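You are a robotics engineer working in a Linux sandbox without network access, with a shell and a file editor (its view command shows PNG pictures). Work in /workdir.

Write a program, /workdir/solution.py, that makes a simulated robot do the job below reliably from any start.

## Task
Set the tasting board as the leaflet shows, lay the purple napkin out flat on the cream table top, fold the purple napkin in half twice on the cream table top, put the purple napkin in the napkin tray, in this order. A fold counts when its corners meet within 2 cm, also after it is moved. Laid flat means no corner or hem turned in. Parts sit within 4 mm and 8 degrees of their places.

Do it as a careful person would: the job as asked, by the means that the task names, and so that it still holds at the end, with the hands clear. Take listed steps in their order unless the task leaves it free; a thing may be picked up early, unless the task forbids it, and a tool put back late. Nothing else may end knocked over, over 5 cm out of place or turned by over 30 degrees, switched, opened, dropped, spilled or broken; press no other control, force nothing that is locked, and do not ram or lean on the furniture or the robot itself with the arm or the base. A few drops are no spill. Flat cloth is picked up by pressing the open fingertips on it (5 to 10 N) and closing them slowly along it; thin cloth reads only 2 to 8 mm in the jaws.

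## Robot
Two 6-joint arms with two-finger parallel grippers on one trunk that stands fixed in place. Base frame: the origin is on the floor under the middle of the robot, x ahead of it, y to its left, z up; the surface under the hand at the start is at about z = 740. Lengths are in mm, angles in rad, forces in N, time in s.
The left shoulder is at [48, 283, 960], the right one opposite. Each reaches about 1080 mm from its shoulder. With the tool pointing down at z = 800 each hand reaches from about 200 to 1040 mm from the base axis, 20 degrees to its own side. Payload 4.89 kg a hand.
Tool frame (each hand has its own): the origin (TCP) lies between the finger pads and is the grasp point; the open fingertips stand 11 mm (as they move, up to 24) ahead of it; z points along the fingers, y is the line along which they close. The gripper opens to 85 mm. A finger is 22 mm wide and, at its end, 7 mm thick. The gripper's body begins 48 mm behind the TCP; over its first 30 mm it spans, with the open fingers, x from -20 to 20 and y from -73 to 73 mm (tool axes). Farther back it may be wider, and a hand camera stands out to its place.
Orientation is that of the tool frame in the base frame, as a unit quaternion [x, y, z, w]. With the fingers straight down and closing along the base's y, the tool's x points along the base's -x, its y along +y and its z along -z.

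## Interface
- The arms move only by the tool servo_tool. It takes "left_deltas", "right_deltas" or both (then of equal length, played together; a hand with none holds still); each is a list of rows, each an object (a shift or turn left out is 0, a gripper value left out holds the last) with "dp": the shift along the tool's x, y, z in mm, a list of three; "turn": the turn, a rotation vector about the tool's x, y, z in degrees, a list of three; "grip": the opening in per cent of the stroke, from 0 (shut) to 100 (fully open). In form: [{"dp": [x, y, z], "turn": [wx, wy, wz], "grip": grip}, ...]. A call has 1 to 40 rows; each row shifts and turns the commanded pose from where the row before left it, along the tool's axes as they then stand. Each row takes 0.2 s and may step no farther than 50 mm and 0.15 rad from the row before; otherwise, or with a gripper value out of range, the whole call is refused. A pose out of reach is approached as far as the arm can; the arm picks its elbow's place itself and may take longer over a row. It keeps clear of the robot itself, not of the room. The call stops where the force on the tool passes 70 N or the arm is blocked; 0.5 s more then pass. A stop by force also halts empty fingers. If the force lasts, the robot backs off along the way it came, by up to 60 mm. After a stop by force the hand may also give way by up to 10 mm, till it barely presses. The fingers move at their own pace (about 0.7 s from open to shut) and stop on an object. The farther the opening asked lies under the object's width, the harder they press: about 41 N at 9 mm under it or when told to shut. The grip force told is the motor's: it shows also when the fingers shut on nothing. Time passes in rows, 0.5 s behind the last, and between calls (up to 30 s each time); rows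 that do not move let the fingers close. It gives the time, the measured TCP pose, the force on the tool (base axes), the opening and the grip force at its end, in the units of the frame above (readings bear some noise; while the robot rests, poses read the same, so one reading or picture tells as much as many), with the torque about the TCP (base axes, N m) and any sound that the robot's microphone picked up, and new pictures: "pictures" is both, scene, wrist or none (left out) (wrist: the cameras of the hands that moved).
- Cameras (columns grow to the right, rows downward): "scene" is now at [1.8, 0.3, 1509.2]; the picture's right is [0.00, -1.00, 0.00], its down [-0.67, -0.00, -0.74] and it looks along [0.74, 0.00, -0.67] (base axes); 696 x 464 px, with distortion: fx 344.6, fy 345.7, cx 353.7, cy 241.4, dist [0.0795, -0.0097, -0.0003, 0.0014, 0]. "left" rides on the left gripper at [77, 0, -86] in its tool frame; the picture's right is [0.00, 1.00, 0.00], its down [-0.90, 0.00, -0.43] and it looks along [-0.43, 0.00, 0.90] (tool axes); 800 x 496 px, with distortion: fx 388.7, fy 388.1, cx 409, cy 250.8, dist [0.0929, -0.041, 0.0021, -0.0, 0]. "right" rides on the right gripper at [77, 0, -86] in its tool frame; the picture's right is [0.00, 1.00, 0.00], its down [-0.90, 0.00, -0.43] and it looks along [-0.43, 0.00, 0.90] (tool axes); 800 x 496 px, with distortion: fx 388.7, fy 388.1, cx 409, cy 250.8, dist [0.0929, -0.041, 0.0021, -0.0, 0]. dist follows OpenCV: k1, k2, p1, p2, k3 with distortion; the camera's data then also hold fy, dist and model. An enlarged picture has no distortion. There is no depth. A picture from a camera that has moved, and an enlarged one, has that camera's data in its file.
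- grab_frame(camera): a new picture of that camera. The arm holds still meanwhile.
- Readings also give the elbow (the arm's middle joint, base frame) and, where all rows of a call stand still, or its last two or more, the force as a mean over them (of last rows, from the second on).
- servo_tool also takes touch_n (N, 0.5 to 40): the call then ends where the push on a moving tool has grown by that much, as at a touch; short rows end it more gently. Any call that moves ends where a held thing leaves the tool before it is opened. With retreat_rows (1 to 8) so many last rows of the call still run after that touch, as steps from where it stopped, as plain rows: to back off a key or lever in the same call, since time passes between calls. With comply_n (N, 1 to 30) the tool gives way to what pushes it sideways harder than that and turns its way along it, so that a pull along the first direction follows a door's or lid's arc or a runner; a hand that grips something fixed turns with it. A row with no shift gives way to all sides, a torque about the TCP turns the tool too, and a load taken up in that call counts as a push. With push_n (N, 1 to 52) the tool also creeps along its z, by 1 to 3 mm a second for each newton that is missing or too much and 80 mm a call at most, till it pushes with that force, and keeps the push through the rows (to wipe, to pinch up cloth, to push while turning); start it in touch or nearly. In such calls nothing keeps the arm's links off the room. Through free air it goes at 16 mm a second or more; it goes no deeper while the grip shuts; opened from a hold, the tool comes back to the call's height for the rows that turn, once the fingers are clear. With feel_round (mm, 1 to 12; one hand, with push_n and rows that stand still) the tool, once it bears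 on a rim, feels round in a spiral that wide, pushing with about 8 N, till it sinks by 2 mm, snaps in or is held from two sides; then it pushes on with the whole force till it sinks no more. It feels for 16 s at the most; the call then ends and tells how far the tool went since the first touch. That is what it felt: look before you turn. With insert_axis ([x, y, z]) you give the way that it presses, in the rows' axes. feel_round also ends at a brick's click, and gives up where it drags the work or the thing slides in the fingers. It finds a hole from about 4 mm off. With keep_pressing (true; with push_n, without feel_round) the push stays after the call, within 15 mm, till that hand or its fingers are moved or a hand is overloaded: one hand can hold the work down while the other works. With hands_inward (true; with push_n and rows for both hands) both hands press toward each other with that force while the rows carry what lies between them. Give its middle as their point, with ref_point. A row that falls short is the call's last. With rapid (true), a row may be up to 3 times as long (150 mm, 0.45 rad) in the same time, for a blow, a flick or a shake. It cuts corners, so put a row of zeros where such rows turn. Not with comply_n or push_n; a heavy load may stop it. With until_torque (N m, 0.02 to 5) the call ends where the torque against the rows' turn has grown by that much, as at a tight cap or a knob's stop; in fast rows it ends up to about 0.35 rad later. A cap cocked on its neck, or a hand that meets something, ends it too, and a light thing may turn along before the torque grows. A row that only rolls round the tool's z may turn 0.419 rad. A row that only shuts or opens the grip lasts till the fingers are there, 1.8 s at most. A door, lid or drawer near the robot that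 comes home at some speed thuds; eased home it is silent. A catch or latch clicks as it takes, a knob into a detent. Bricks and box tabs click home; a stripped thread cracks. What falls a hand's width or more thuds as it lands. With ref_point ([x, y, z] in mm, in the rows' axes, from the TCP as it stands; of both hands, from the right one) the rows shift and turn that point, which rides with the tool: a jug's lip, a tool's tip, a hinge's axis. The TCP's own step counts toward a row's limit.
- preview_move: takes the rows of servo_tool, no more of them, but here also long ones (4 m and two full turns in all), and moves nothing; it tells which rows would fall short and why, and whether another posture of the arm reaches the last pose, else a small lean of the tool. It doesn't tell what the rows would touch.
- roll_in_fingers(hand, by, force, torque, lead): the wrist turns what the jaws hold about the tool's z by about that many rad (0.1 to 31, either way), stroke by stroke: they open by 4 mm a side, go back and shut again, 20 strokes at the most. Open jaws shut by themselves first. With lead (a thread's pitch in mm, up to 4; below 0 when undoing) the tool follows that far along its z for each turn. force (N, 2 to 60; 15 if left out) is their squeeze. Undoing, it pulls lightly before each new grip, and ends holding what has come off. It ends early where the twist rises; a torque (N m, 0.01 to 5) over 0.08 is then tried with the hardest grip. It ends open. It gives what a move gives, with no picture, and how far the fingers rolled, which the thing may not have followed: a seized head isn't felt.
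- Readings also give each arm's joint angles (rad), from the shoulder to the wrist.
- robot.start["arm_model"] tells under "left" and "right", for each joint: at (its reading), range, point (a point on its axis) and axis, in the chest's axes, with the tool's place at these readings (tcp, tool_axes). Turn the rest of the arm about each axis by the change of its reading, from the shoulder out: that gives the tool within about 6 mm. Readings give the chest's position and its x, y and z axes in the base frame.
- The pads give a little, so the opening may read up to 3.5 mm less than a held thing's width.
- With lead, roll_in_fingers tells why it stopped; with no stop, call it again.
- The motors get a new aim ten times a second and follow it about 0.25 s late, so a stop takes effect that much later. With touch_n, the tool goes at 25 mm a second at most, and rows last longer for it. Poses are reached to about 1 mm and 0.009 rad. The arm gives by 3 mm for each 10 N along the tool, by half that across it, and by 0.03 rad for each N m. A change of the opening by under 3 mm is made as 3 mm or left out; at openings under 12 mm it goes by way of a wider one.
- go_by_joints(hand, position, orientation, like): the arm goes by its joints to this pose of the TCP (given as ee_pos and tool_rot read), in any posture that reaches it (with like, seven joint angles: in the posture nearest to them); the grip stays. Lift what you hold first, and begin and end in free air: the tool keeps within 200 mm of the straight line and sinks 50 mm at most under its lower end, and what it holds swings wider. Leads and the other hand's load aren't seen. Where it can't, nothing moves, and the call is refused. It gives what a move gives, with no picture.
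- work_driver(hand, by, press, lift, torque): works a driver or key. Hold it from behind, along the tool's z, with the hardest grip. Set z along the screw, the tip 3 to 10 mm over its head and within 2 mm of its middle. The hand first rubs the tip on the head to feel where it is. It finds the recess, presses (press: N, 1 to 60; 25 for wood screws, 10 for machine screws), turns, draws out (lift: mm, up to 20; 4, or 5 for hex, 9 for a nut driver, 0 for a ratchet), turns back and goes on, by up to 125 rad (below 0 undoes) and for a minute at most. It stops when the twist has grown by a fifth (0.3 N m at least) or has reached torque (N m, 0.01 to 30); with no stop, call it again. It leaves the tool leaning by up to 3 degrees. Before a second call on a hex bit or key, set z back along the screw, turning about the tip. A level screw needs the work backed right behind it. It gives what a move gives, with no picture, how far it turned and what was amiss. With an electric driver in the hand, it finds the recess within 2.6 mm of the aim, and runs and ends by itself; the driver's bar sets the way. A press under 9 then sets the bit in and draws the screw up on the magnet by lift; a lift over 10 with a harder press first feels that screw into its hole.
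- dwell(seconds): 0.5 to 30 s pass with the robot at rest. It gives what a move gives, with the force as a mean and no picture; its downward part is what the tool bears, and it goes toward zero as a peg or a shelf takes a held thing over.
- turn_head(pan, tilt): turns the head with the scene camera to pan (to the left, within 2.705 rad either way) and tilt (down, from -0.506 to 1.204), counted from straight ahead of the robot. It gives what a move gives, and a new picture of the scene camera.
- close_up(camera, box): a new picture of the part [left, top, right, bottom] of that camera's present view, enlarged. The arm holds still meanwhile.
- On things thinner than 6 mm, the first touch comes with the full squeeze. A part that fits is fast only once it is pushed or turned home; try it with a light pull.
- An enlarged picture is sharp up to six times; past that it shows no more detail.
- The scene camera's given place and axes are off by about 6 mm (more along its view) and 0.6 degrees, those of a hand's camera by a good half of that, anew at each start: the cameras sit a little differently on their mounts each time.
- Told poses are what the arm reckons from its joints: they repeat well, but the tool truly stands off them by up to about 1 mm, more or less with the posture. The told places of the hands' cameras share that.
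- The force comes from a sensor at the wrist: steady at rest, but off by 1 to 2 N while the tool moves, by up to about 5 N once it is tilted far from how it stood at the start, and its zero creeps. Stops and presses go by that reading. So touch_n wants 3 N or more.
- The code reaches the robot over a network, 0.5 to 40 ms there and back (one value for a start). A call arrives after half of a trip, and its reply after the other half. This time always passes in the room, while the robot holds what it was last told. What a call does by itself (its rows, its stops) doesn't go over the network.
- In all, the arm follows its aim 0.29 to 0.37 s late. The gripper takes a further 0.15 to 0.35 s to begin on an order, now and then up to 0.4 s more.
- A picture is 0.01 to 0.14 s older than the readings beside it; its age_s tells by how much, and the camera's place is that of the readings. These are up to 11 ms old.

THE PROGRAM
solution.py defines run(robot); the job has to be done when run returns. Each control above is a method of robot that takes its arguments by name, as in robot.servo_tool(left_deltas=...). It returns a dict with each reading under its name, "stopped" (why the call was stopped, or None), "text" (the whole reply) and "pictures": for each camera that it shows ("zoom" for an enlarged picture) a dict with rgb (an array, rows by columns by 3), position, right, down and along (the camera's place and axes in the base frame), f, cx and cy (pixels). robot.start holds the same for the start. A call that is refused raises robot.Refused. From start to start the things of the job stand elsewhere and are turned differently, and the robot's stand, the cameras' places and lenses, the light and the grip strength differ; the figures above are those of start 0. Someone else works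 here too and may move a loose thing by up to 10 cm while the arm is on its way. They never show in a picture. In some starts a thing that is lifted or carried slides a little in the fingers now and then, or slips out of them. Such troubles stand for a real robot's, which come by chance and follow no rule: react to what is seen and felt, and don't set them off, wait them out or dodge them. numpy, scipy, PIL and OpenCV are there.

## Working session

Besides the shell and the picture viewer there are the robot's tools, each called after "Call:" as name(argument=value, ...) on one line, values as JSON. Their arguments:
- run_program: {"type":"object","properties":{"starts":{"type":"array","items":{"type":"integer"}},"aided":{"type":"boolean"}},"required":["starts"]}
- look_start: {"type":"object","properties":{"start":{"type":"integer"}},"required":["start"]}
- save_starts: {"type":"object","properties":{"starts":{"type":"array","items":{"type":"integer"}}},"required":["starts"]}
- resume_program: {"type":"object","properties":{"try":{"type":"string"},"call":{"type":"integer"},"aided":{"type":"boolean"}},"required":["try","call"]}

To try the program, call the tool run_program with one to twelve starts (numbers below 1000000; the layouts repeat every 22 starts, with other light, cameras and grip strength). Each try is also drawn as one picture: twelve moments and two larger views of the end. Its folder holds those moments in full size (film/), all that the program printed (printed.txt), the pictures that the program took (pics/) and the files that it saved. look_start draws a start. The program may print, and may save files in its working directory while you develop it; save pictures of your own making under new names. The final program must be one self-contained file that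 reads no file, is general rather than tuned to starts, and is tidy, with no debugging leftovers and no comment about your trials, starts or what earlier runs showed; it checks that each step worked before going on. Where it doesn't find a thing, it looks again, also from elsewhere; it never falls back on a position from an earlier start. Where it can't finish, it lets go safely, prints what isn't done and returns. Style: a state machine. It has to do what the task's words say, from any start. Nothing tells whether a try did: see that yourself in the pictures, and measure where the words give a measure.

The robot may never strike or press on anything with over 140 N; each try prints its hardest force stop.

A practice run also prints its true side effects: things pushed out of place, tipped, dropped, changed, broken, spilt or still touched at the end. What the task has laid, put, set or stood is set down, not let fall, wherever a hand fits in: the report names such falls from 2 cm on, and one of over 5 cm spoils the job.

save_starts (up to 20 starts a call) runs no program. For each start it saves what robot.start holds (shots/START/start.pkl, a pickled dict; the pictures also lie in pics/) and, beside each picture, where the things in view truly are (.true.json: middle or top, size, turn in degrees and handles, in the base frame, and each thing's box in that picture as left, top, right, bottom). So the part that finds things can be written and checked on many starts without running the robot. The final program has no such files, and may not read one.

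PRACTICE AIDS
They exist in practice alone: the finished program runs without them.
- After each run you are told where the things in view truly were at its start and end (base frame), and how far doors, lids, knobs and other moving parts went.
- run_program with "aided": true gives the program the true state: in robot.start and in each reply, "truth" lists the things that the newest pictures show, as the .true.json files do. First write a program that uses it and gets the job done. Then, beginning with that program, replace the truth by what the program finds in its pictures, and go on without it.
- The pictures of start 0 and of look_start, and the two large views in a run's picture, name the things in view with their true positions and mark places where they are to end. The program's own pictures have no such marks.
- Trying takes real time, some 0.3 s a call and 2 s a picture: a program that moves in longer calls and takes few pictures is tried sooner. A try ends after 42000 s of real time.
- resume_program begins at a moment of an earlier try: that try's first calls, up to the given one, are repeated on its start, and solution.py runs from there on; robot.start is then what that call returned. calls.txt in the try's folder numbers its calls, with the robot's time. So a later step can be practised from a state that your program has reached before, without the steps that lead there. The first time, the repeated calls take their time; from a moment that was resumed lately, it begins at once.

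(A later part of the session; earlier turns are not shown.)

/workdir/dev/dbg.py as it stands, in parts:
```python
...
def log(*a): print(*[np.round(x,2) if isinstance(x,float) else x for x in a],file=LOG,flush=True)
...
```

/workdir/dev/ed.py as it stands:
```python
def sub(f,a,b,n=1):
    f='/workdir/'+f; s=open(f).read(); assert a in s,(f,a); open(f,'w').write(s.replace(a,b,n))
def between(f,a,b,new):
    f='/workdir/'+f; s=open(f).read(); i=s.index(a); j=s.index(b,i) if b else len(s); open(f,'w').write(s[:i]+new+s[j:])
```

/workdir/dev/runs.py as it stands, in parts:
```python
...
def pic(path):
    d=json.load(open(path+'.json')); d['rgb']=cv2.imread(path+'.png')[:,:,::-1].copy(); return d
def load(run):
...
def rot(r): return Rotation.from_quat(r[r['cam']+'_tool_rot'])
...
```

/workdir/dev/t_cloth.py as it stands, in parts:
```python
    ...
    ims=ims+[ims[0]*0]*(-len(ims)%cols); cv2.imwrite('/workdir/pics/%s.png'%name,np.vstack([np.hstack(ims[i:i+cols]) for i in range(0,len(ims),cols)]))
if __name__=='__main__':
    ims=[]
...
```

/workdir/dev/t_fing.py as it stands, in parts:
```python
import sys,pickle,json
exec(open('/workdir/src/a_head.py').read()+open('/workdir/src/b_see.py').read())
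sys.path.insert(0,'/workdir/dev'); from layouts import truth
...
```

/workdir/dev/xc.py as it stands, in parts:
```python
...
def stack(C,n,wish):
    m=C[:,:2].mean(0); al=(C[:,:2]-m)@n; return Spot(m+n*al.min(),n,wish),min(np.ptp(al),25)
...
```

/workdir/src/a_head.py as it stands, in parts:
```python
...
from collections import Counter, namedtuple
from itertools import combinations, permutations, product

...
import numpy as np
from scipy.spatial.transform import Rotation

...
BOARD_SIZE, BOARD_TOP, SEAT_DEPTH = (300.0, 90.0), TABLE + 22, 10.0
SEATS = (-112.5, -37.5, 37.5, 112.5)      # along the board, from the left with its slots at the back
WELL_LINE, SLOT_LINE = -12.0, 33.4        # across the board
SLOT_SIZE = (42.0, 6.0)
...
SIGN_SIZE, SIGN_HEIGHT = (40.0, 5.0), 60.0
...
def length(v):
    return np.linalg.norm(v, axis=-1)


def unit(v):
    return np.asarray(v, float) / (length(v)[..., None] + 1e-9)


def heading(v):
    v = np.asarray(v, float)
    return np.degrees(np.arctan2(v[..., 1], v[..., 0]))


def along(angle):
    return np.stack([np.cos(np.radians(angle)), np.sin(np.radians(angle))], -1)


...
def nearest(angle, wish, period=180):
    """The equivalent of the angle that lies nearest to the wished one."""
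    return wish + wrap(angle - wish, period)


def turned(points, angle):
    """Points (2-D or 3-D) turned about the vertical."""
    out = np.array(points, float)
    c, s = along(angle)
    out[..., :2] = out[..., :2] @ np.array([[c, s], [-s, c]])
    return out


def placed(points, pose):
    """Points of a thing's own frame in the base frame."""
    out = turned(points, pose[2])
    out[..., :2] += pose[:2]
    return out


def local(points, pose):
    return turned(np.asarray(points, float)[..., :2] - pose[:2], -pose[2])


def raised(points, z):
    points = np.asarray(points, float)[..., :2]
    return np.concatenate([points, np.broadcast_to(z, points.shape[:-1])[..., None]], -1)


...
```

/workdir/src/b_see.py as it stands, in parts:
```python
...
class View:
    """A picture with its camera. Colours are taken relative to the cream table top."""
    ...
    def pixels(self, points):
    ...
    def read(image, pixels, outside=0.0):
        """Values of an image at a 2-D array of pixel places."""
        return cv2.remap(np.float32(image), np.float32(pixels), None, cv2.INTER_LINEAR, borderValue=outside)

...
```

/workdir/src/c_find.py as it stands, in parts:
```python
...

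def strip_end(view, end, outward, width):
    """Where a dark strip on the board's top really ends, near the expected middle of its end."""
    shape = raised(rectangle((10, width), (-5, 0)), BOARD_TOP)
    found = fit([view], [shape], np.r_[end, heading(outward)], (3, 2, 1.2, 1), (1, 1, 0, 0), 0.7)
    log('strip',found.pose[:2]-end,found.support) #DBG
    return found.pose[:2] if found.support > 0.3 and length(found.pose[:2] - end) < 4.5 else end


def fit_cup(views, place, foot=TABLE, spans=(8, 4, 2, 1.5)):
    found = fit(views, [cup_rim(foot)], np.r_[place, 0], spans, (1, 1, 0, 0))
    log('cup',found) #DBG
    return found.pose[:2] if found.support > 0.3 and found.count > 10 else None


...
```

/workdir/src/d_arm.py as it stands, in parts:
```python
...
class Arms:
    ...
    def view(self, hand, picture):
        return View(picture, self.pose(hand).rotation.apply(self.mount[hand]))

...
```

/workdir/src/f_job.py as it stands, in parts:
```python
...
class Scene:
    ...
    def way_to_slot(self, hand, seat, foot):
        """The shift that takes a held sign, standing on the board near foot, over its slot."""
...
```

```bash
cd /workdir/dev; cat > t1.py <<'E'
from runs import *
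for run,ns in (('023_start221',(141,147)),('023_start168',(152,158))):
    for r in load(run):
        if r['n'] in ns:
            print(run,r['n'],r['right_ee_pos'],r['file'])
            for t in r['truth']:
                if 'cup' in t['name'] or 'board' in t['name'] : print('   ',{k:v for k,v in t.items() if k not in('box',)})
E
python3 t1.py | cut -c1-420
```

```text
023_start221 141 [662.8, -340.8, 893.7] /workdir/runs/023_start221/pics/174_right
    {'name': 'tasting board', 'centre': [751.0, -491.0, 751.0], 'size': [300.0, 90.0, 22.0], 'yaw': 80.0, 'tilt': 0, 'foot_top_z': [740.0, 762.0]}
    {'name': 'tasting cup', 'centre': [662.0, -340.0, 759.0], 'size': [48.0, 48.0, 38.0], 'yaw': -173.0, 'tilt': 0, 'foot_top_z': [740.0, 778.0]}
    {'name': 'tasting cup', 'centre': [668.0, -421.0, 759.0], 'size': [48.0, 48.0, 38.0], 'yaw': 156.0, 'tilt': 0, 'foot_top_z': [740.0, 778.0]}
    {'name': 'tasting cup', 'centre': [648.0, -235.0, 759.0], 'size': [48.0, 48.0, 38.0], 'yaw': -85.0, 'tilt': 0, 'foot_top_z': [740.0, 778.0]}
    {'name': 'tasting cup', 'centre': [866.0, -125.0, 759.0], 'size': [48.0, 48.0, 38.0], 'yaw': -130.0, 'tilt': 0, 'foot_top_z': [740.0, 778.0]}
023_start221 147 [743.8, -604.5, 871.1] /workdir/runs/023_start221/pics/181_right
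    {'name': 'tasting board', 'centre': [751.0, -491.0, 751.0], 'size': [300.0, 90.0, 22.0], 'yaw': 80.0, 'tilt': 0, 'foot_top_z': [740.0, 762.0]}
    {'name': 'tasting cup', 'centre': [744.0, -605.0, 854.0], 'size': [48.0, 48.0, 38.0], 'yaw': -154.0, 'tilt': 1, 'foot_top_z': [835.0, 873.0]}
    {'name': 'tasting cup', 'centre': [668.0, -421.0, 759.0], 'size': [48.0, 48.0, 38.0], 'yaw': 156.0, 'tilt': 0, 'foot_top_z': [740.0, 778.0]}
    {'name': 'tasting cup', 'centre': [648.0, -235.0, 759.0], 'size': [48.0, 48.0, 38.0], 'yaw': -85.0, 'tilt': 0, 'foot_top_z': [740.0, 778.0]}
    {'name': 'tasting cup', 'centre': [866.0, -125.0, 759.0], 'size': [48.0, 48.0, 38.0], 'yaw': -130.0, 'tilt': 0, 'foot_top_z': [740.0, 778.0]}
023_start168 152 [601.8, -297.5, 893.8] /workdir/runs/023_start168/pics/184_right
    {'name': 'tasting board', 'centre': [643.0, -504.0, 751.0], 'size': [300.0, 90.0, 22.0], 'yaw': -90.0, 'tilt': 0, 'foot_top_z': [740.0, 762.0]}
    {'name': 'tasting cup', 'centre': [630.0, -393.0, 771.0], 'size': [48.0, 48.0, 38.0], 'yaw': 52.0, 'tilt': 0, 'foot_top_z': [752.0, 790.0]}
    {'name': 'tasting cup', 'centre': [631.0, -467.0, 771.0], 'size': [48.0, 48.0, 38.0], 'yaw': -102.0, 'tilt': 0, 'foot_top_z': [752.0, 790.0]}
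    {'name': 'tasting cup', 'centre': [630.0, -542.0, 771.0], 'size': [48.0, 48.0, 38.0], 'yaw': -104.0, 'tilt': 0, 'foot_top_z': [752.0, 790.0]}
    {'name': 'tasting cup', 'centre': [601.0, -294.0, 759.0], 'size': [48.0, 48.0, 38.0], 'yaw': -113.0, 'tilt': 0, 'foot_top_z': [740.0, 778.0]}
023_start168 158 [631.4, -617.5, 871.8] /workdir/runs/023_start168/pics/191_right
    {'name': 'tasting board', 'centre': [643.0, -504.0, 751.0], 'size': [300.0, 90.0, 22.0], 'yaw': -90.0, 'tilt': 0, 'foot_top_z': [740.0, 762.0]}
    {'name': 'tasting cup', 'centre': [630.0, -393.0, 771.0], 'size': [48.0, 48.0, 38.0], 'yaw': 52.0, 'tilt': 0, 'foot_top_z': [752.0, 790.0]}
    {'name': 'tasting cup', 'centre': [631.0, -467.0, 771.0], 'size': [48.0, 48.0, 38.0], 'yaw': -102.0, 'tilt': 0, 'foot_top_z': [752.0, 790.0]}
    {'name': 'tasting cup', 'centre': [630.0, -542.0, 771.0], 'size': [48.0, 48.0, 38.0], 'yaw': -104.0, 'tilt': 0, 'foot_top_z': [752.0, 790.0]}
    {'name': 'tasting cup', 'centre': [632.0, -617.0, 855.0], 'size': [48.0, 48.0, 38.0], 'yaw': -113.0, 'tilt': 0, 'foot_top_z': [836.0, 874.0]}
```

```bash
cd /workdir; for d in runs/018* runs/019*; do echo -n "$d: "; grep -iE "^CUP " $d/log.txt | grep -v Fit | cut -c1-60 | tr '\n' '|'; echo; done; cat shots/0/pics/000_scene.true.json | python3 -c "
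import json,sys
d=json.load(sys.stdin)
d=d if isinstance(d,list) else d.get('things',d)
for t in d: print(t)" | cut -c1-330 | head -30
```

```text
runs/018_start0: CUP short -0.1|CUP short 0.0|CUP short 0.1|CUP short 0.1|
runs/019_start118: CUP short 0.1|CUP short 0.8|CUP short 0.0|CUP short 0.5|
runs/019_start142: CUP short -0.3|CUP short 0.5|CUP short 0.3|CUP short 0.0|
runs/019_start168: CUP short 8.5|CUP short -0.8|CUP short 0.2|CUP short 0.1|
runs/019_start191: CUP short -0.6|CUP short -0.3|CUP short 0.2|CUP short -0.5|
runs/019_start216: CUP short -0.4|CUP short 0.8|CUP short -0.5|CUP short -0.2|
runs/019_start221: CUP short 0.2|CUP short 0.2|CUP short 0.1|CUP short 0.3|
runs/019_start24: CUP short 8.9|CUP short -0.08|CUP short 0.0|CUP short 0.3|
runs/019_start254: CUP short 0.0|CUP short 0.1|CUP short 0.1|CUP short 0.0|
runs/019_start271: CUP short 8.7|CUP short 0.2|CUP short 0.1|CUP short -0.37|
runs/019_start47: CUP short 0.1|CUP short 5.6|CUP short 0.4|CUP short 9.7|
runs/019_start70: CUP short -0.1|CUP short 0.7|CUP short -0.1|CUP short -0.5|
runs/019_start94: CUP short 0.4|CUP short 0.4|
{'name': 'tasting board', 'centre': [964.0, 82.0, 751.0], 'size': [300.0, 90.0, 22.0], 'yaw': -86.0, 'tilt': 0, 'foot_top_z': [740.0, 762.0], 'box': [289, 211, 376, 234]}
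{'name': 'tasting cup', 'centre': [692.0, -174.0, 759.0], 'size': [48.0, 48.0, 38.0], 'yaw': 87.0, 'tilt': 0, 'foot_top_z': [740.0, 778.0], 'box': [406, 268, 424, 288]}
{'name': 'name sign', 'centre': [779.0, -337.0, 778.0], 'size': [40.0, 5.0, 60.0], 'yaw': -91.0, 'tilt': 0, 'foot_top_z': [748.0, 808.0], 'box': [457, 246, 475, 260]}
{'name': 'tasting cup', 'centre': [911.0, -376.0, 759.0], 'size': [48.0, 48.0, 38.0], 'yaw': 99.0, 'tilt': 0, 'foot_top_z': [740.0, 778.0], 'box': [460, 223, 475, 239]}
{'name': 'name sign', 'centre': [778.0, -397.0, 778.0], 'size': [40.0, 5.0, 60.0], 'yaw': -91.0, 'tilt': 0, 'foot_top_z': [748.0, 808.0], 'box': [476, 246, 495, 260]}
{'name': 'tasting cup', 'centre': [782.0, -113.0, 759.0], 'size': [48.0, 48.0, 38.0], 'yaw': -113.0, 'tilt': 0, 'foot_top_z': [740.0, 778.0], 'box': [384, 247, 400, 266]}
{'name': 'name sign', 'centre': [781.0, -217.0, 778.0], 'size': [40.0, 5.0, 60.0], 'yaw': -91.0, 'tilt': 0, 'foot_top_z': [748.0, 808.0], 'box': [418, 245, 434, 259]}
{'name': 'tasting cup', 'centre': [672.0, -400.0, 759.0], 'size': [48.0, 48.0, 38.0], 'yaw': -98.0, 'tilt': 0, 'foot_top_z': [740.0, 778.0], 'box': [485, 274, 507, 295]}
{'name': 'name sign', 'centre': [780.0, -277.0, 778.0], 'size': [40.0, 5.0, 60.0], 'yaw': -91.0, 'tilt': 0, 'foot_top_z': [748.0, 808.0], 'box': [437, 245, 454, 259]}
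{'name': 'purple napkin', 'centre': [735.0, 0.0, 759.0], 'corners': [[776.0, -88.0, 757.0], [820.0, 37.0, 741.0], [683.0, 93.0, 741.0], [618.0, -38.0, 741.0]], 'top_z': 805.0, 'own_corners': [[830.0, 10.0, 741.0], [753.0, -41.0, 741.0], [618.0, -38.0, 741.0], [683.0, 93.0, 741.0]], 'lies_open': 0.25, 'box': [324, 249, 384, 302]}
{'name': 'cream table top', 'top': [860.0, 0.0, 740.0], 'size': [1320.0, 560.0], 'yaw': -90.0}
{'name': 'napkin tray', 'top': [733.0, 373.0, 745.0], 'size': [200.0, 200.0], 'yaw': -105.0}
{'name': 'napkin tray', 'centre': [733.0, 373.0, 750.0], 'size': [210.0, 210.0, 20.0], 'yaw': -105.0, 'tilt': 0, 'foot_top_z': [740.0, 760.0], 'box': [179, 239, 279, 305]}
{'name': 'sign holder', 'centre': [780.0, -307.0, 748.0], 'size': [240.0, 50.0, 16.0], 'yaw': -91.0, 'tilt': 0, 'foot_top_z': [740.0, 756.0], 'box': [414, 254, 495, 269]}
```

```bash
cd /workdir; python3 - <<'E'
import cv2,numpy as np
ims=[]
for f in ['runs/023_start0/pics/087_right.png','runs/023_start0/pics/116_right.png','runs/023_start168/pics/191_right.png','runs/023_start221/pics/181_right.png']:
    im=cv2.imread(f); ims.append(cv2.resize(im[230:470,240:580],None,fx=2.6,fy=2.6,interpolation=cv2.INTER_CUBIC))
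cv2.imwrite('pics/a.png',np.vstack([np.hstack(ims[:2]),np.hstack(ims[2:])]))
E
```

```text
(no output)
```

View /workdir/pics/a.png

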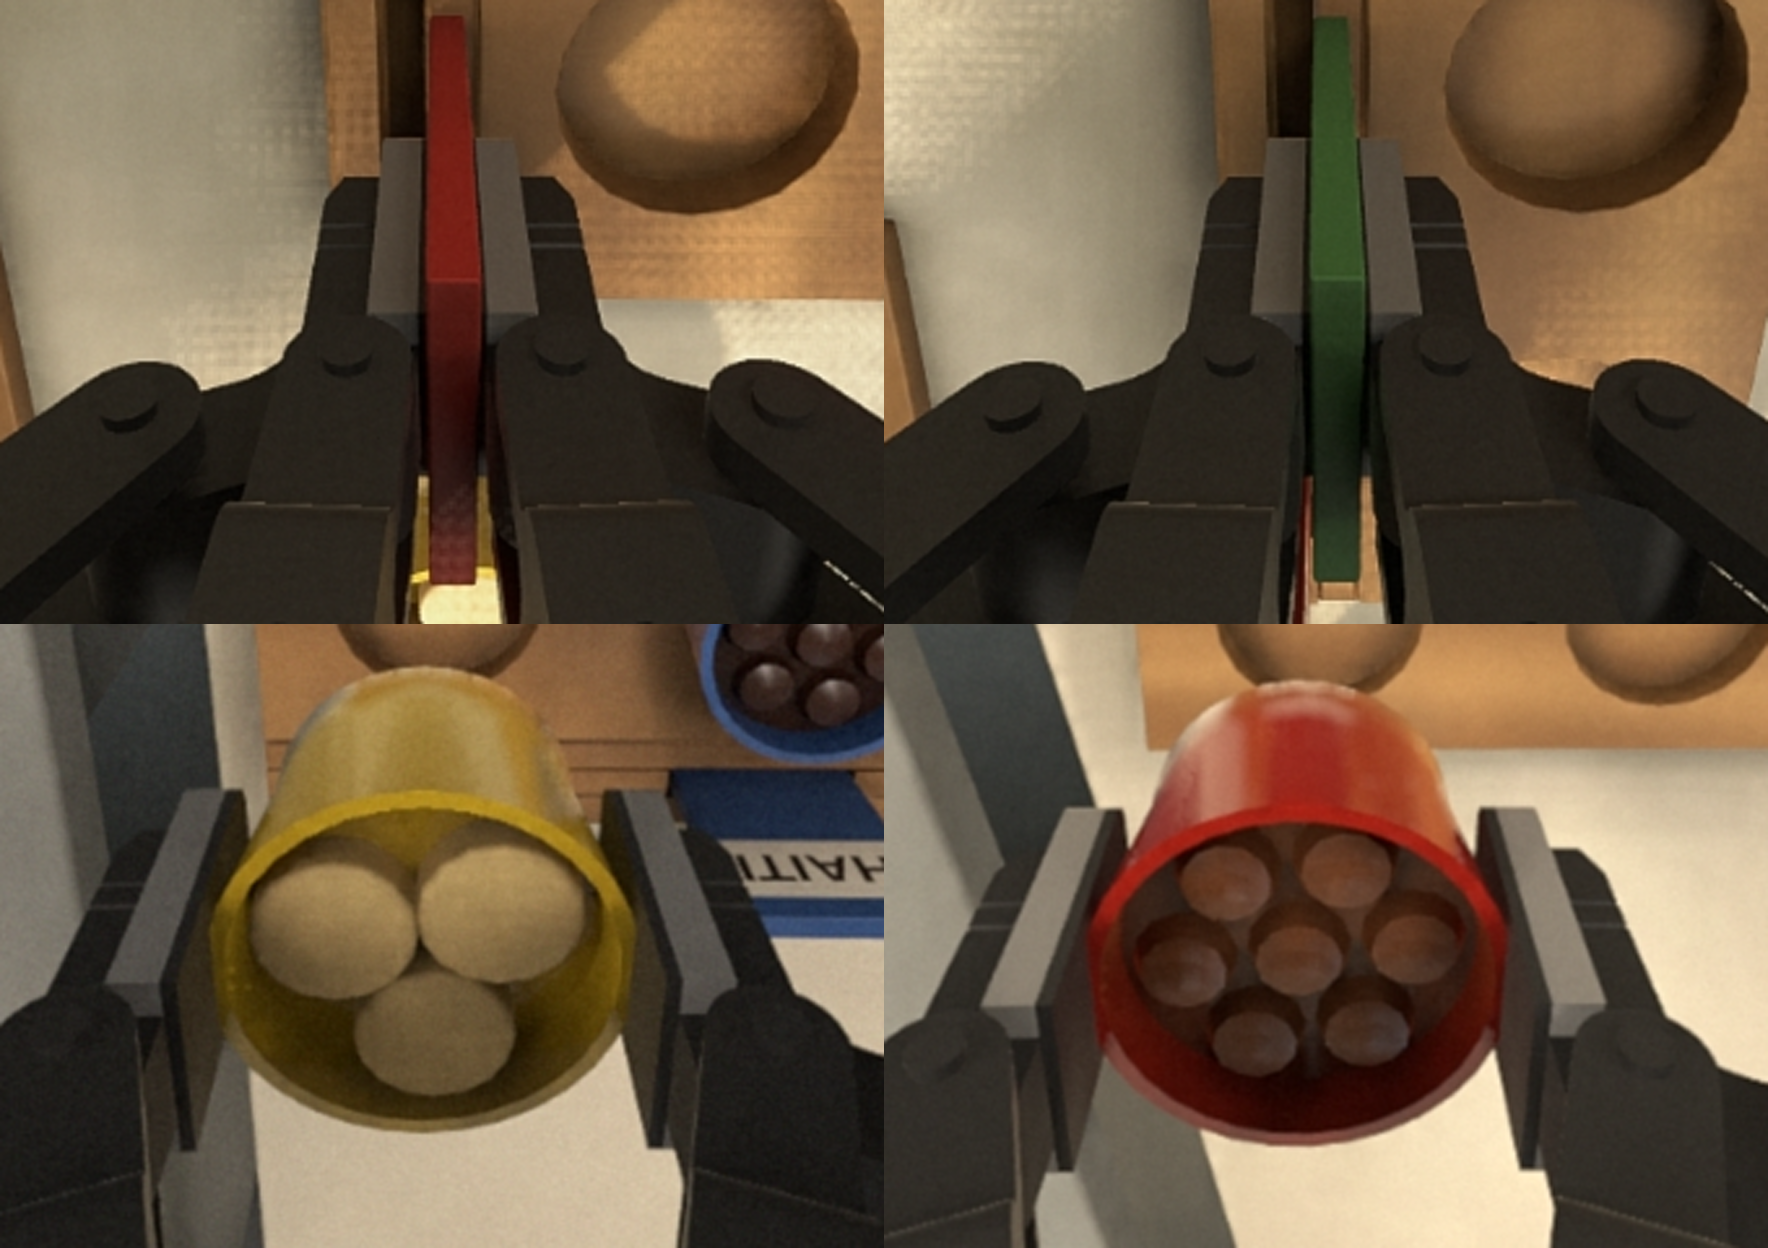

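```bash
cd /workdir/dev; cat > t_slot.py <<'E'
from runs import *
import re
def cases():
    out=[]
    for d in sorted(glob.glob('/workdir/runs/023_*')):
        run=os.path.basename(d); R={r['n']:r for r in load(run)}
        mount=np.zeros(3); board=None; lines=open(d+'/log.txt').read().split('\n'); last=None; orders=None; k=0
        for i,l in enumerate(lines):
            if l.startswith('mount right') and 'None' not in l: mount=np.array([float(x) for x in l[l.index('[')+1:-1].split()])
            if l.startswith('leaflet') and 'None' not in l: orders=eval(l[8:])
            if l.startswith('board Fit'): board=np.array([float(x) for x in re.search(r'\[(.*?)\]',l).group(1).split(',')])
            m=re.match(r' #(\d+) .*pictures',l)
            if m: last=int(m.group(1))
            if l.startswith('strip') and not lines[i-1].startswith('strip'): shot=last
            if l.startswith('SIGN'):
                r=R[shot]; v=View(pic(r['file']),rot(r).apply(mount)); tip=np.array(r['right_ee_pos'])+24*rot(r).apply([0,0,1])
                seat=min(SEATS,key=lambda s:length(placed((s,SLOT_LINE),board)-tip[:2])); slot=np.r_[placed((seat,SLOT_LINE),board),board[2]]
                way=np.array([float(x) for x in re.search(r'way \[(.*?)\]',l).group(1).split()]); off=np.array([float(x) for x in re.search(r'off \[(.*?)\]',l).group(1).split()])
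                sunk=float(re.search(r'sunk (\S+)',l).group(1))
                out.append(dict(run=run,view=v,tip=tip,slot=slot,way=way+off,sunk=sunk,colour=orders[0][k],n=shot,mount=mount))
                if sunk>7: k+=1
    return out
if __name__=='__main__':
    C=cases(); pickle.dump([{**c,'view':c['view'].__dict__} for c in C],open('/tmp/slots.pkl','wb')); print(len(C))
    ims=[]; seen=set()
    for c in C:
        if (c['run'],c['colour']) in seen: continue
        seen.add((c['run'],c['colour']))
        v=c['view']; out=along(nearest(c['slot'][2],heading(v.origin[:2]-c['tip'][:2]))); side=turned(out,90); side*=np.sign(side@(c['tip'][:2]-c['slot'][:2]))
        u,w=np.mgrid[28:6:-0.1,-8:14:0.1]
        P=raised(c['slot'][:2]+u[...,None]*out+w[...,None]*side,BOARD_TOP)
        im=np.uint8(np.clip(v.read(v.rgb[...,::-1].copy(),v.pixels(P)),0,1.2)**.7*230)
        cv2.putText(im,c['run'][9:],(2,14),0,.5,(255,255,255)); ims.append(im)
    while len(ims)%8: ims.append(ims[0]*0)
    cv2.imwrite('/workdir/pics/a.png',np.vstack([np.hstack(ims[i:i+8]) for i in range(0,len(ims),8)]))
E
python3 t_slot.py
```

```text
95
```

View /workdir/pics/a.png

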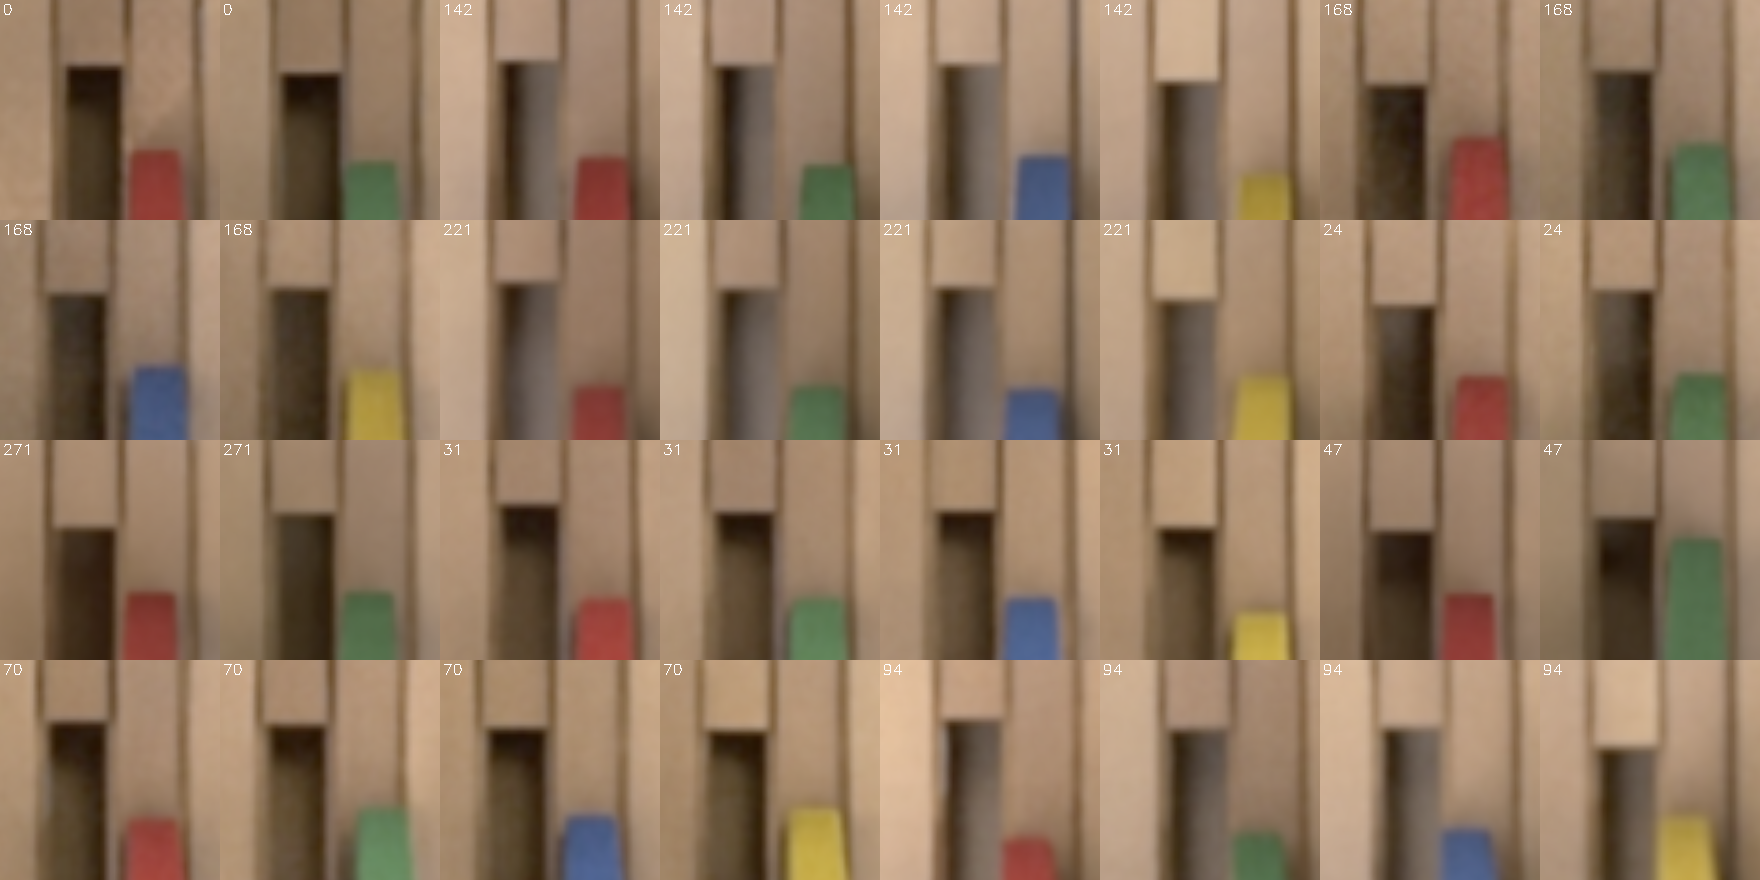

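```bash
cd /workdir/dev; python3 - <<'E'
from ed import *
between('src/c_find.py','def strip_end','def fit_cup','''def way_to_slot(view, slot, foot):
    """The shift that takes a sign, standing on the board near foot, over the slot beside it.

    Both are seen at their ends toward the camera: the slot by the seams that continue its sides.
    """
    frame = np.r_[slot[:2], nearest(slot[2], heading(view.origin[:2] - foot))]
    us, vs = np.arange(4, 34, 0.1), np.arange(-16, 16, 0.1)
    patch = view.read(view.rgb, view.pixels(raised(placed(np.stack(np.meshgrid(us, vs, indexing="ij"), -1), frame), BOARD_TOP)))
    light = np.log(patch.mean(2) + 0.02)
    seams = gaussian_filter1d(light[us > 26].mean(0), 4, order=2)
    slot_v = vs[np.argmax(np.where(abs(vs) < 3.2, np.roll(seams, 35) + np.roll(seams, -35), -1))]
    steps = gaussian_filter1d(light[:, abs(vs - slot_v) < 2].mean(1), 3, order=1)
    slot_u = us[np.argmax(np.where(abs(us - SLOT_SIZE[0] / 2) < 5, steps, -1))]

    chroma = patch / patch.sum(2, keepdims=True)
    beside = abs(vs - local(foot, frame)[1])
    wood, paint = (np.median(chroma[rows][:, beside < 1.5], (0, 1)) for rows in (us > 31, us < 7))
    painted = np.clip((chroma - wood) @ unit(paint - wood) / length(paint - wood), 0, 1)
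    sign_u = us[0] + 0.1 * (painted[:, beside < 1.5].mean(1) > 0.5).sum()
    end = gaussian_filter1d(painted[abs(us - sign_u + 3.5) < 2.5].mean(0), 3, order=1)
    sign_v = vs[np.argmax(np.where(beside < 2.5, np.roll(end, 25) - np.roll(end, -25), -1))]
    log('slot',slot_u,slot_v,'sign',sign_u,sign_v-local(foot,frame)[1]) #DBG
    return turned((slot_u - sign_u - (SLOT_SIZE[0] - SIGN_SIZE[0]) / 2, slot_v - sign_v), frame[2])


''')
sub('src/a_head.py','from scipy.spatial','from scipy.ndimage import gaussian_filter1d\nfrom scipy.spatial')
sub('src/a_head.py','import combinations, ','import ')
sub('dev/runs.py',"exec(''","def log(*a): pass\nexec(''")
E
cat > t_slot2.py <<'E'
from runs import *
import runs
C=pickle.load(open('/tmp/slots.pkl','rb')); L=[]
runs.log=lambda *a:L.append(a)
for c in C:
    v=View.__new__(View); v.__dict__.update(c['view'])
    w=way_to_slot(v,c['slot'],c['tip'][:2]); fr=nearest(c['slot'][2],heading(v.origin[:2]-c['tip'][:2]))
    e=turned(c['way']-w,-fr); s=np.sign(turned(c['tip'][:2]-c['slot'][:2],-fr)[1])
    print('%-4s %-6s'%(c['run'][9:],c['colour']),'IN ' if c['sunk']>7 else '   ','along %.1f across %.1f'%(e[0],e[1]*s),'| slot %.1f %.1f sign %.1f %.1f'%(L[-1][1],L[-1][2],L[-1][4],L[-1][5]))
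E
python3 t_slot2.py
```

```text
0    red    IN  along 0.1 across -1.1 | slot 21.3 -1.1 sign 13.0 0.8
0    green      along 0.1 across -3.3 | slot 20.5 -0.9 sign 11.7 0.9
0    green      along -0.1 across -2.8 | slot 20.6 -0.7 sign 11.5 1.4
0    green      along -0.1 across -3.4 | slot 20.5 -0.8 sign 12.0 1.2
0    green      along -0.1 across -3.7 | slot 20.6 -0.9 sign 11.7 0.9
0    green      along -0.9 across -3.0 | slot 20.5 -0.9 sign 12.4 1.0
0    green      along 0.8 across -4.2 | slot 20.6 -0.9 sign 12.4 0.8
0    green      along -0.2 across -2.4 | slot 20.5 -0.9 sign 12.3 1.2
0    green      along -0.5 across -4.0 | slot 20.6 -0.9 sign 12.5 1.1
142  red    IN  along 0.2 across -0.8 | slot 21.8 -0.7 sign 12.2 -0.7
142  green  IN  along 0.1 across -0.3 | slot 21.3 -0.3 sign 11.3 -0.7
142  blue       along 0.2 across -2.3 | slot 21.5 -0.8 sign 12.3 -0.6
142  blue       along -0.3 across 1.1 | slot 21.5 -0.7 sign 12.6 -0.8
142  blue   IN  along 0.7 across -0.1 | slot 21.5 -0.6 sign 12.3 -0.8
142  yellow     along 0.1 across -1.0 | slot 19.8 -0.7 sign 10.7 -1.5
142  yellow     along 0.1 across -1.2 | slot 19.8 -0.6 sign 10.8 -1.4
142  yellow     along 1.0 across -0.7 | slot 19.7 -0.8 sign 10.3 -2.0
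142  yellow     along 0.3 across -2.1 | slot 19.8 -0.7 sign 10.5 -1.4
142  yellow     along -0.9 across -1.7 | slot 19.9 -0.6 sign 10.9 -1.3
142  yellow     along 1.2 across -1.5 | slot 19.8 -0.6 sign 10.8 -1.5
142  yellow IN  along 0.2 across 0.2 | slot 19.6 -0.7 sign 10.2 -1.5
168  red        along 0.3 across -0.4 | slot 19.4 -0.4 sign 14.3 0.5
168  red    IN  along 0.3 across -0.5 | slot 19.5 -0.4 sign 13.6 0.1
168  green  IN  along -0.8 across 0.8 | slot 20.8 0.2 sign 13.5 0.5
168  blue       along 0.8 across 0.1 | slot 20.6 -0.4 sign 13.3 0.5
168  blue   IN  along -0.1 across -0.4 | slot 20.4 -0.5 sign 13.1 0.1
168  yellow IN  along -0.1 across 0.9 | slot 21.1 -0.1 sign 13.1 -0.7
221  red        along 0.2 across -1.0 | slot 21.7 -0.7 sign 11.4 -0.1
221  red    IN  along 0.1 across -0.4 | slot 21.8 -0.1 sign 11.1 -0.2
221  green  IN  along 0.1 across 0.4 | slot 21.0 -0.7 sign 11.3 -0.1
221  blue       along 0.4 across -2.3 | slot 21.2 -0.3 sign 11.0 -0.3
221  blue   IN  along 0.2 across -0.9 | slot 21.2 -0.8 sign 11.0 -0.4
221  yellow     along -0.2 across -1.3 | slot 20.0 -0.4 sign 12.7 -1.0
221  yellow     along -0.2 across -3.6 | slot 19.9 -0.2 sign 12.7 0.7
221  yellow IN  along -0.1 across -0.5 | slot 19.8 -0.0 sign 12.9 0.9
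24   red        along 0.2 across -2.8 | slot 19.4 0.5 sign 12.4 0.1
24   red        along -0.0 across -3.1 | slot 19.3 0.2 sign 12.8 -0.9
24   red    IN  along 0.3 across -0.1 | slot 19.6 0.3 sign 12.9 -0.6
24   green      along 0.8 across -2.8 | slot 20.9 0.3 sign 12.5 0.1
24   green      along 0.3 across -2.4 | slot 21.0 -0.0 sign 12.3 -0.1
24   green      along -0.1 across -3.7 | slot 20.7 -0.0 sign 12.4 -0.4
24   green      along -0.1 across -0.9 | slot 20.8 -0.0 sign 13.3 -0.6
24   green      along -1.2 across -1.8 | slot 20.6 0.1 sign 12.4 -0.1
24   green      along 1.5 across -2.0 | slot 20.8 -0.1 sign 13.0 -0.4
24   green      along -0.3 across -3.4 | slot 20.7 0.1 sign 12.6 -0.3
24   green      along 0.2 across -1.1 | slot 20.7 0.1 sign 12.8 -0.6
271  red        along 0.3 across -1.6 | slot 19.2 0.5 sign 12.8 -0.4
271  red        along 0.1 across -1.2 | slot 18.8 0.7 sign 12.0 -0.3
271  red        along 0.3 across -4.5 | slot 19.1 0.7 sign 12.9 -0.5
271  red        along 0.1 across -3.1 | slot 19.1 0.8 sign 13.2 -0.1
271  red    IN  along -0.4 across -1.2 | slot 18.8 0.6 sign 12.5 -0.4
271  green      along 0.1 across -3.9 | slot 20.6 0.4 sign 12.7 -0.8
271  green      along -0.3 across -4.1 | slot 20.4 0.3 sign 12.1 -0.7
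271  green      along 0.1 across -3.7 | slot 20.4 0.4 sign 12.8 -0.7
271  green      along -0.5 across -2.8 | slot 20.6 0.5 sign 12.0 -0.5
271  green      along -0.2 across -3.0 | slot 20.3 0.7 sign 11.9 -0.4
271  green      along 0.4 across -3.2 | slot 20.2 0.6 sign 12.9 -0.1
271  green      along 0.1 across -5.1 | slot 20.2 0.7 sign 11.8 -0.1
271  green      along -0.9 across -2.2 | slot 20.5 0.5 sign 12.8 -0.4
31   red        along -0.2 across -1.4 | slot 21.4 -0.8 sign 12.2 -0.4
31   red    IN  along -0.3 across 0.5 | slot 21.4 -0.5 sign 11.4 0.2
31   green      along 0.2 across -1.9 | slot 20.6 -0.3 sign 12.1 -0.5
31   green      along -0.1 across -0.3 | slot 20.7 -0.3 sign 11.9 -0.8
31   green  IN  along 0.1 across -0.5 | slot 20.5 -0.2 sign 12.4 -0.2
31   blue   IN  along 0.4 across -0.4 | slot 20.7 -0.3 sign 12.2 -0.2
31   yellow     along 0.4 across 0.4 | slot 19.1 -0.4 sign 11.0 -1.6
31   yellow     along -0.1 across -2.6 | slot 19.2 -0.6 sign 10.3 -0.0
31   yellow     along 0.1 across -1.3 | slot 19.0 -0.6 sign 10.8 0.3
31   yellow     along -0.5 across -0.9 | slot 19.0 -0.7 sign 11.5 -1.8
31   yellow     along -0.9 across 0.1 | slot 19.2 -0.4 sign 11.1 -1.4
31   yellow     along 1.0 across -1.7 | slot 19.2 -0.4 sign 10.8 0.5
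31   yellow IN  along 0.3 across -1.4 | slot 19.0 -0.6 sign 10.4 0.2
47   red        along 0.5 across -0.8 | slot 18.8 0.2 sign 12.7 -0.1
47   red    IN  along 0.3 across -0.7 | slot 18.7 0.1 sign 11.9 -0.2
47   green      along 5.9 across -3.2 | slot 20.1 0.3 sign 18.1 0.2
47   green      along 5.8 across -1.9 | slot 20.0 0.3 sign 18.5 0.0
47   green      along 5.9 across -3.2 | slot 19.8 0.3 sign 17.7 0.0
47   green      along 6.7 across -0.8 | slot 19.9 0.4 sign 18.0 0.5
47   green      along 5.3 across -3.4 | slot 19.8 0.2 sign 18.7 -0.4
47   green      along 6.9 across -3.2 | slot 19.9 0.1 sign 17.6 -0.4
47   green      along 6.3 across -4.3 | slot 20.1 -0.0 sign 18.0 -0.3
47   green      along 6.3 across -0.3 | slot 20.0 0.2 sign 17.5 0.3
70   red        along 0.0 across -0.0 | slot 21.7 0.4 sign 12.2 -1.0
70   red        along -0.2 across -0.3 | slot 21.6 0.5 sign 12.8 -0.3
70   red        along 0.6 across 1.8 | slot 21.5 0.3 sign 12.6 -1.0
70   red    IN  along 0.2 across 0.3 | slot 21.7 -0.6 sign 12.3 -0.0
70   green  IN  along -0.1 across -0.5 | slot 21.4 0.5 sign 13.2 -0.1
70   blue       along -0.1 across -1.5 | slot 21.0 0.5 sign 12.4 -0.4
70   blue       along 0.1 across -0.5 | slot 21.2 0.5 sign 12.1 -0.5
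70   blue   IN  along 0.7 across 0.4 | slot 21.3 0.5 sign 12.0 -0.4
70   yellow IN  along 0.6 across 1.7 | slot 20.8 0.4 sign 13.5 -1.3
94   red    IN  along -0.0 across 0.6 | slot 22.0 -1.2 sign 10.2 0.2
94   green  IN  along 0.0 across -1.1 | slot 21.0 -1.7 sign 10.6 -0.1
94   blue   IN  along 0.6 across 0.2 | slot 21.1 -1.0 sign 10.9 0.8
94   yellow IN  along -0.7 across 0.8 | slot 19.1 -0.5 sign 12.7 -0.1
```

```bash
cd /workdir; grep -B3 -A4 "CUP short [589]" runs/019_start{24,47,271,168}/log.txt | cut -c5-230; grep -h "feel_round" runs/01[89]*/log.txt | cut -c1-260 | head -20
```

```text
/019_start24/log.txt- #131 t248.2 w887 r[630.4, -287.9, 871.4] F[0.1, -0.3, -0.6] w47.2 g20 pictures 
/019_start24/log.txt- #132 t249.7 w893 r[630.5, -289.1, 812.1] F[-0.7, -0.6, -0.1] w47.2 g20 
/019_start24/log.txt- #133 t251.3 w899 r[630.5, -289.6, 805.9] F[-0.2, 0.1, -0.3] w47.2 g20 touch_n stopped in row 5 (right hand): the force on the tool changed by as muc
/019_start24/log.txt:CUP short 8.9
/019_start24/log.txt- #134 t252.6 w903 r[630.4, -289.6, 806.1] F[-0.5, -0.1, 0.1] w60.1 g0 
/019_start24/log.txt- #135 t253.8 w905 r[630.2, -288.9, 837.7] F[-0.6, -0.4, -0.3] w60.1 g0 
/019_start24/log.txt-STATE next_on_board
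/019_start24/log.txt-STATE set_cup

/019_start47/log.txt- #131 t219.5 w758 r[730.4, -426.0, 868.9] F[0.4, 0.7, -0.1] w46.4 g18 pictures 
/019_start47/log.txt- #132 t221.0 w764 r[731.7, -426.5, 812.6] F[-0.1, 0.0, 0.0] w46.4 g18 
/019_start47/log.txt- #133 t222.8 w772 r[732.1, -427.2, 802.6] F[0.1, -0.1, -0.7] w46.4 g18 touch_n stopped in row 6 (right hand): the force on the tool changed by as muc
/019_start47/log.txt:CUP short 5.6
/019_start47/log.txt- #134 t224.4 w779 r[732.0, -427.1, 802.8] F[-0.1, -0.1, 0.0] w60.5 g0 
/019_start47/log.txt- #135 t225.6 w782 r[732.0, -426.7, 834.6] F[0.2, 0.7, 0.0] w60.5 g0 
/019_start47/log.txt-STATE next_on_board
/019_start47/log.txt-STATE set_cup

/019_start47/log.txt- #155 t261.7 w908 r[759.4, -573.1, 872.0] F[0.1, -0.2, -0.5] w47.5 g17 pictures 
/019_start47/log.txt- #156 t263.4 w912 r[758.1, -573.4, 811.9] F[-0.1, 0.2, -0.2] w47.5 g18 
/019_start47/log.txt- #157 t264.8 w916 r[757.8, -573.5, 806.7] F[0.3, 0.8, 0.9] w47.5 g17 touch_n stopped in row 4 (right hand): the force on the tool changed by as muc
/019_start47/log.txt:CUP short 9.7
/019_start47/log.txt- #158 t266.1 w919 r[757.8, -573.5, 806.7] F[0.5, 0.4, 0.4] w60.1 g0 
/019_start47/log.txt- #159 t267.3 w921 r[758.1, -573.5, 839.4] F[0.0, -0.1, 0.1] w60.1 g0 
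/019_start47/log.txt-STATE next_on_board
/019_start47/log.txt-STATE check_board

/019_start271/log.txt- #118 t217.1 w745 r[631.9, -387.7, 871.5] F[-0.3, -0.4, -0.4] w47.6 g19 pictures 
/019_start271/log.txt- #119 t218.7 w751 r[630.4, -387.1, 811.6] F[0.0, -0.8, -0.5] w47.6 g19 
/019_start271/log.txt- #120 t220.3 w758 r[630.5, -387.7, 805.7] F[0.0, -2.1, -0.7] w47.6 g19 touch_n stopped in row 5 (right hand): the force on the tool changed by as muc
/019_start271/log.txt:CUP short 8.7
/019_start271/log.txt- #121 t221.6 w762 r[630.6, -387.5, 806.0] F[-0.4, -1.0, 0.2] w60.3 g0 
/019_start271/log.txt- #122 t222.9 w766 r[630.6, -387.4, 838.2] F[-0.9, -0.7, -0.5] w60.3 g0 
/019_start271/log.txt-STATE next_on_board
/019_start271/log.txt-STATE set_cup

/019_start168/log.txt- #122 t232.4 w815 r[633.3, -387.1, 871.8] F[0.0, 0.5, -0.3] w47.5 g19 pictures 
/019_start168/log.txt- #123 t233.9 w820 r[634.4, -386.9, 811.9] F[0.1, 0.1, 0.2] w47.5 g19 
/019_start168/log.txt- #124 t235.5 w826 r[634.6, -387.8, 805.5] F[-0.3, -0.3, 0.5] w47.5 g19 touch_n stopped in row 5 (right hand): the force on the tool changed by as muc
/019_start168/log.txt:CUP short 8.5
/019_start168/log.txt- #125 t236.7 w832 r[634.6, -387.7, 805.5] F[-0.3, 0.1, 0.5] w60.1 g0 
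/019_start168/log.txt- #126 t237.9 w834 r[634.5, -387.4, 837.5] F[-0.1, 0.1, -0.6] w60.1 g0 
/019_start168/log.txt-STATE next_on_board
/019_start168/log.txt-STATE set_cup
 #85 t132.6 w401 r[675.8, -389.4, 808.5] F[0.3, 0.2, 1.2] w4.8 g37 push_n feel_round insert_axis stopped in row 2 (right hand): it sank and bears again, or is held fro
 #102 t161.4 w501 r[675.8, -463.7, 807.5] F[0.5, 0.2, 1.0] w4.8 g38 push_n feel_round insert_axis stopped in row 2 (right hand): it sank and bears again, or is held fro
 #139 t225.7 w655 r[674.2, -610.8, 807.4] F[0.8, 0.3, 2.1] w4.8 g38 push_n feel_round insert_axis stopped in row 2 (right hand): it sank and bears again, or is held fro
 #69 t139.0 w470 r[786.8, -411.9, 807.0] F[1.2, -2.0, 7.0] w5.2 g19 push_n feel_round insert_axis 
 #96 t194.1 w678 r[786.0, -560.0, 807.0] F[0.7, 0.3, 1.8] w4.8 g18 push_n feel_round insert_axis stopped in row 2 (right hand): it sank and bears again, or is held fro
 #69 t140.2 w477 r[609.1, -512.3, 811.4] F[-2.6, -4.4, 8.0] w5.0 g34 push_n feel_round insert_axis 
 #83 t182.4 w663 r[608.1, -437.7, 807.1] F[1.5, -2.1, 8.1] w5.0 g34 push_n feel_round insert_axis 
 #98 t224.9 w838 r[605.7, -362.3, 824.0] F[2.5, -2.8, 7.3] w5.3 g35 push_n feel_round insert_axis 
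 #112 t254.9 w924 r[605.0, -287.8, 812.5] F[-0.7, 0.4, 1.3] w5.0 g34 push_n feel_round insert_axis stopped in row 2 (right hand): it sank and bears again, or is held fro
 #46 t81.7 w256 r[674.8, -388.3, 807.5] F[-0.3, 0.1, 0.5] w5.0 g36 push_n feel_round insert_axis stopped in row 2 (right hand): it sank and bears again, or is held fro
 #60 t107.0 w350 r[673.5, -462.6, 807.9] F[-0.4, -0.3, 0.7] w5.0 g36 push_n feel_round insert_axis stopped in row 2 (right hand): it sank and bears again, or is held fro
 #87 t176.7 w630 r[674.6, -611.3, 808.4] F[1.5, 4.4, 7.4] w5.0 g36 push_n feel_round insert_axis 
 #56 t103.2 w351 r[607.4, -508.9, 811.2] F[-0.5, 0.5, 0.6] w4.7 g38 push_n feel_round insert_axis stopped in row 2 (right hand): it sank and bears again, or is held fro
 #83 t170.8 w638 r[608.4, -361.7, 821.6] F[1.3, -7.1, 7.0] w4.7 g38 push_n feel_round insert_axis 
 #97 t199.2 w755 r[608.3, -289.3, 807.3] F[-0.4, -0.3, 0.5] w4.7 g38 push_n feel_round insert_axis stopped in row 2 (right hand): it sank and bears again, or is held fro
 #109 t194.4 w678 r[680.2, -585.7, 810.2] F[-0.7, 0.1, 0.7] w4.7 g18 push_n feel_round insert_axis stopped in row 2 (right hand): it sank and bears again, or is held fro
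 #123 t227.9 w824 r[678.5, -663.7, 812.6] F[-0.1, 0.1, 0.5] w5.2 g18 push_n feel_round insert_axis stopped in row 2 (right hand): it sank and bears again, or is held fro
 #82 t156.6 w518 r[725.0, -449.4, 807.6] F[0.0, 0.3, 0.5] w4.9 g41 push_n feel_round insert_axis stopped in row 2 (right hand): it sank and bears again, or is held fro
 #96 t187.1 w635 r[736.9, -375.9, 807.2] F[-0.2, 0.0, 0.8] w4.9 g41 push_n feel_round insert_axis stopped in row 2 (right hand): it sank and bears again, or is held fro
 #121 t229.7 w820 r[672.4, -513.8, 810.4] F[0.2, -1.1, 0.6] w4.7 g18 push_n feel_round insert_axis stopped in row 2 (right hand): it sank and bears again, or is held fro
```

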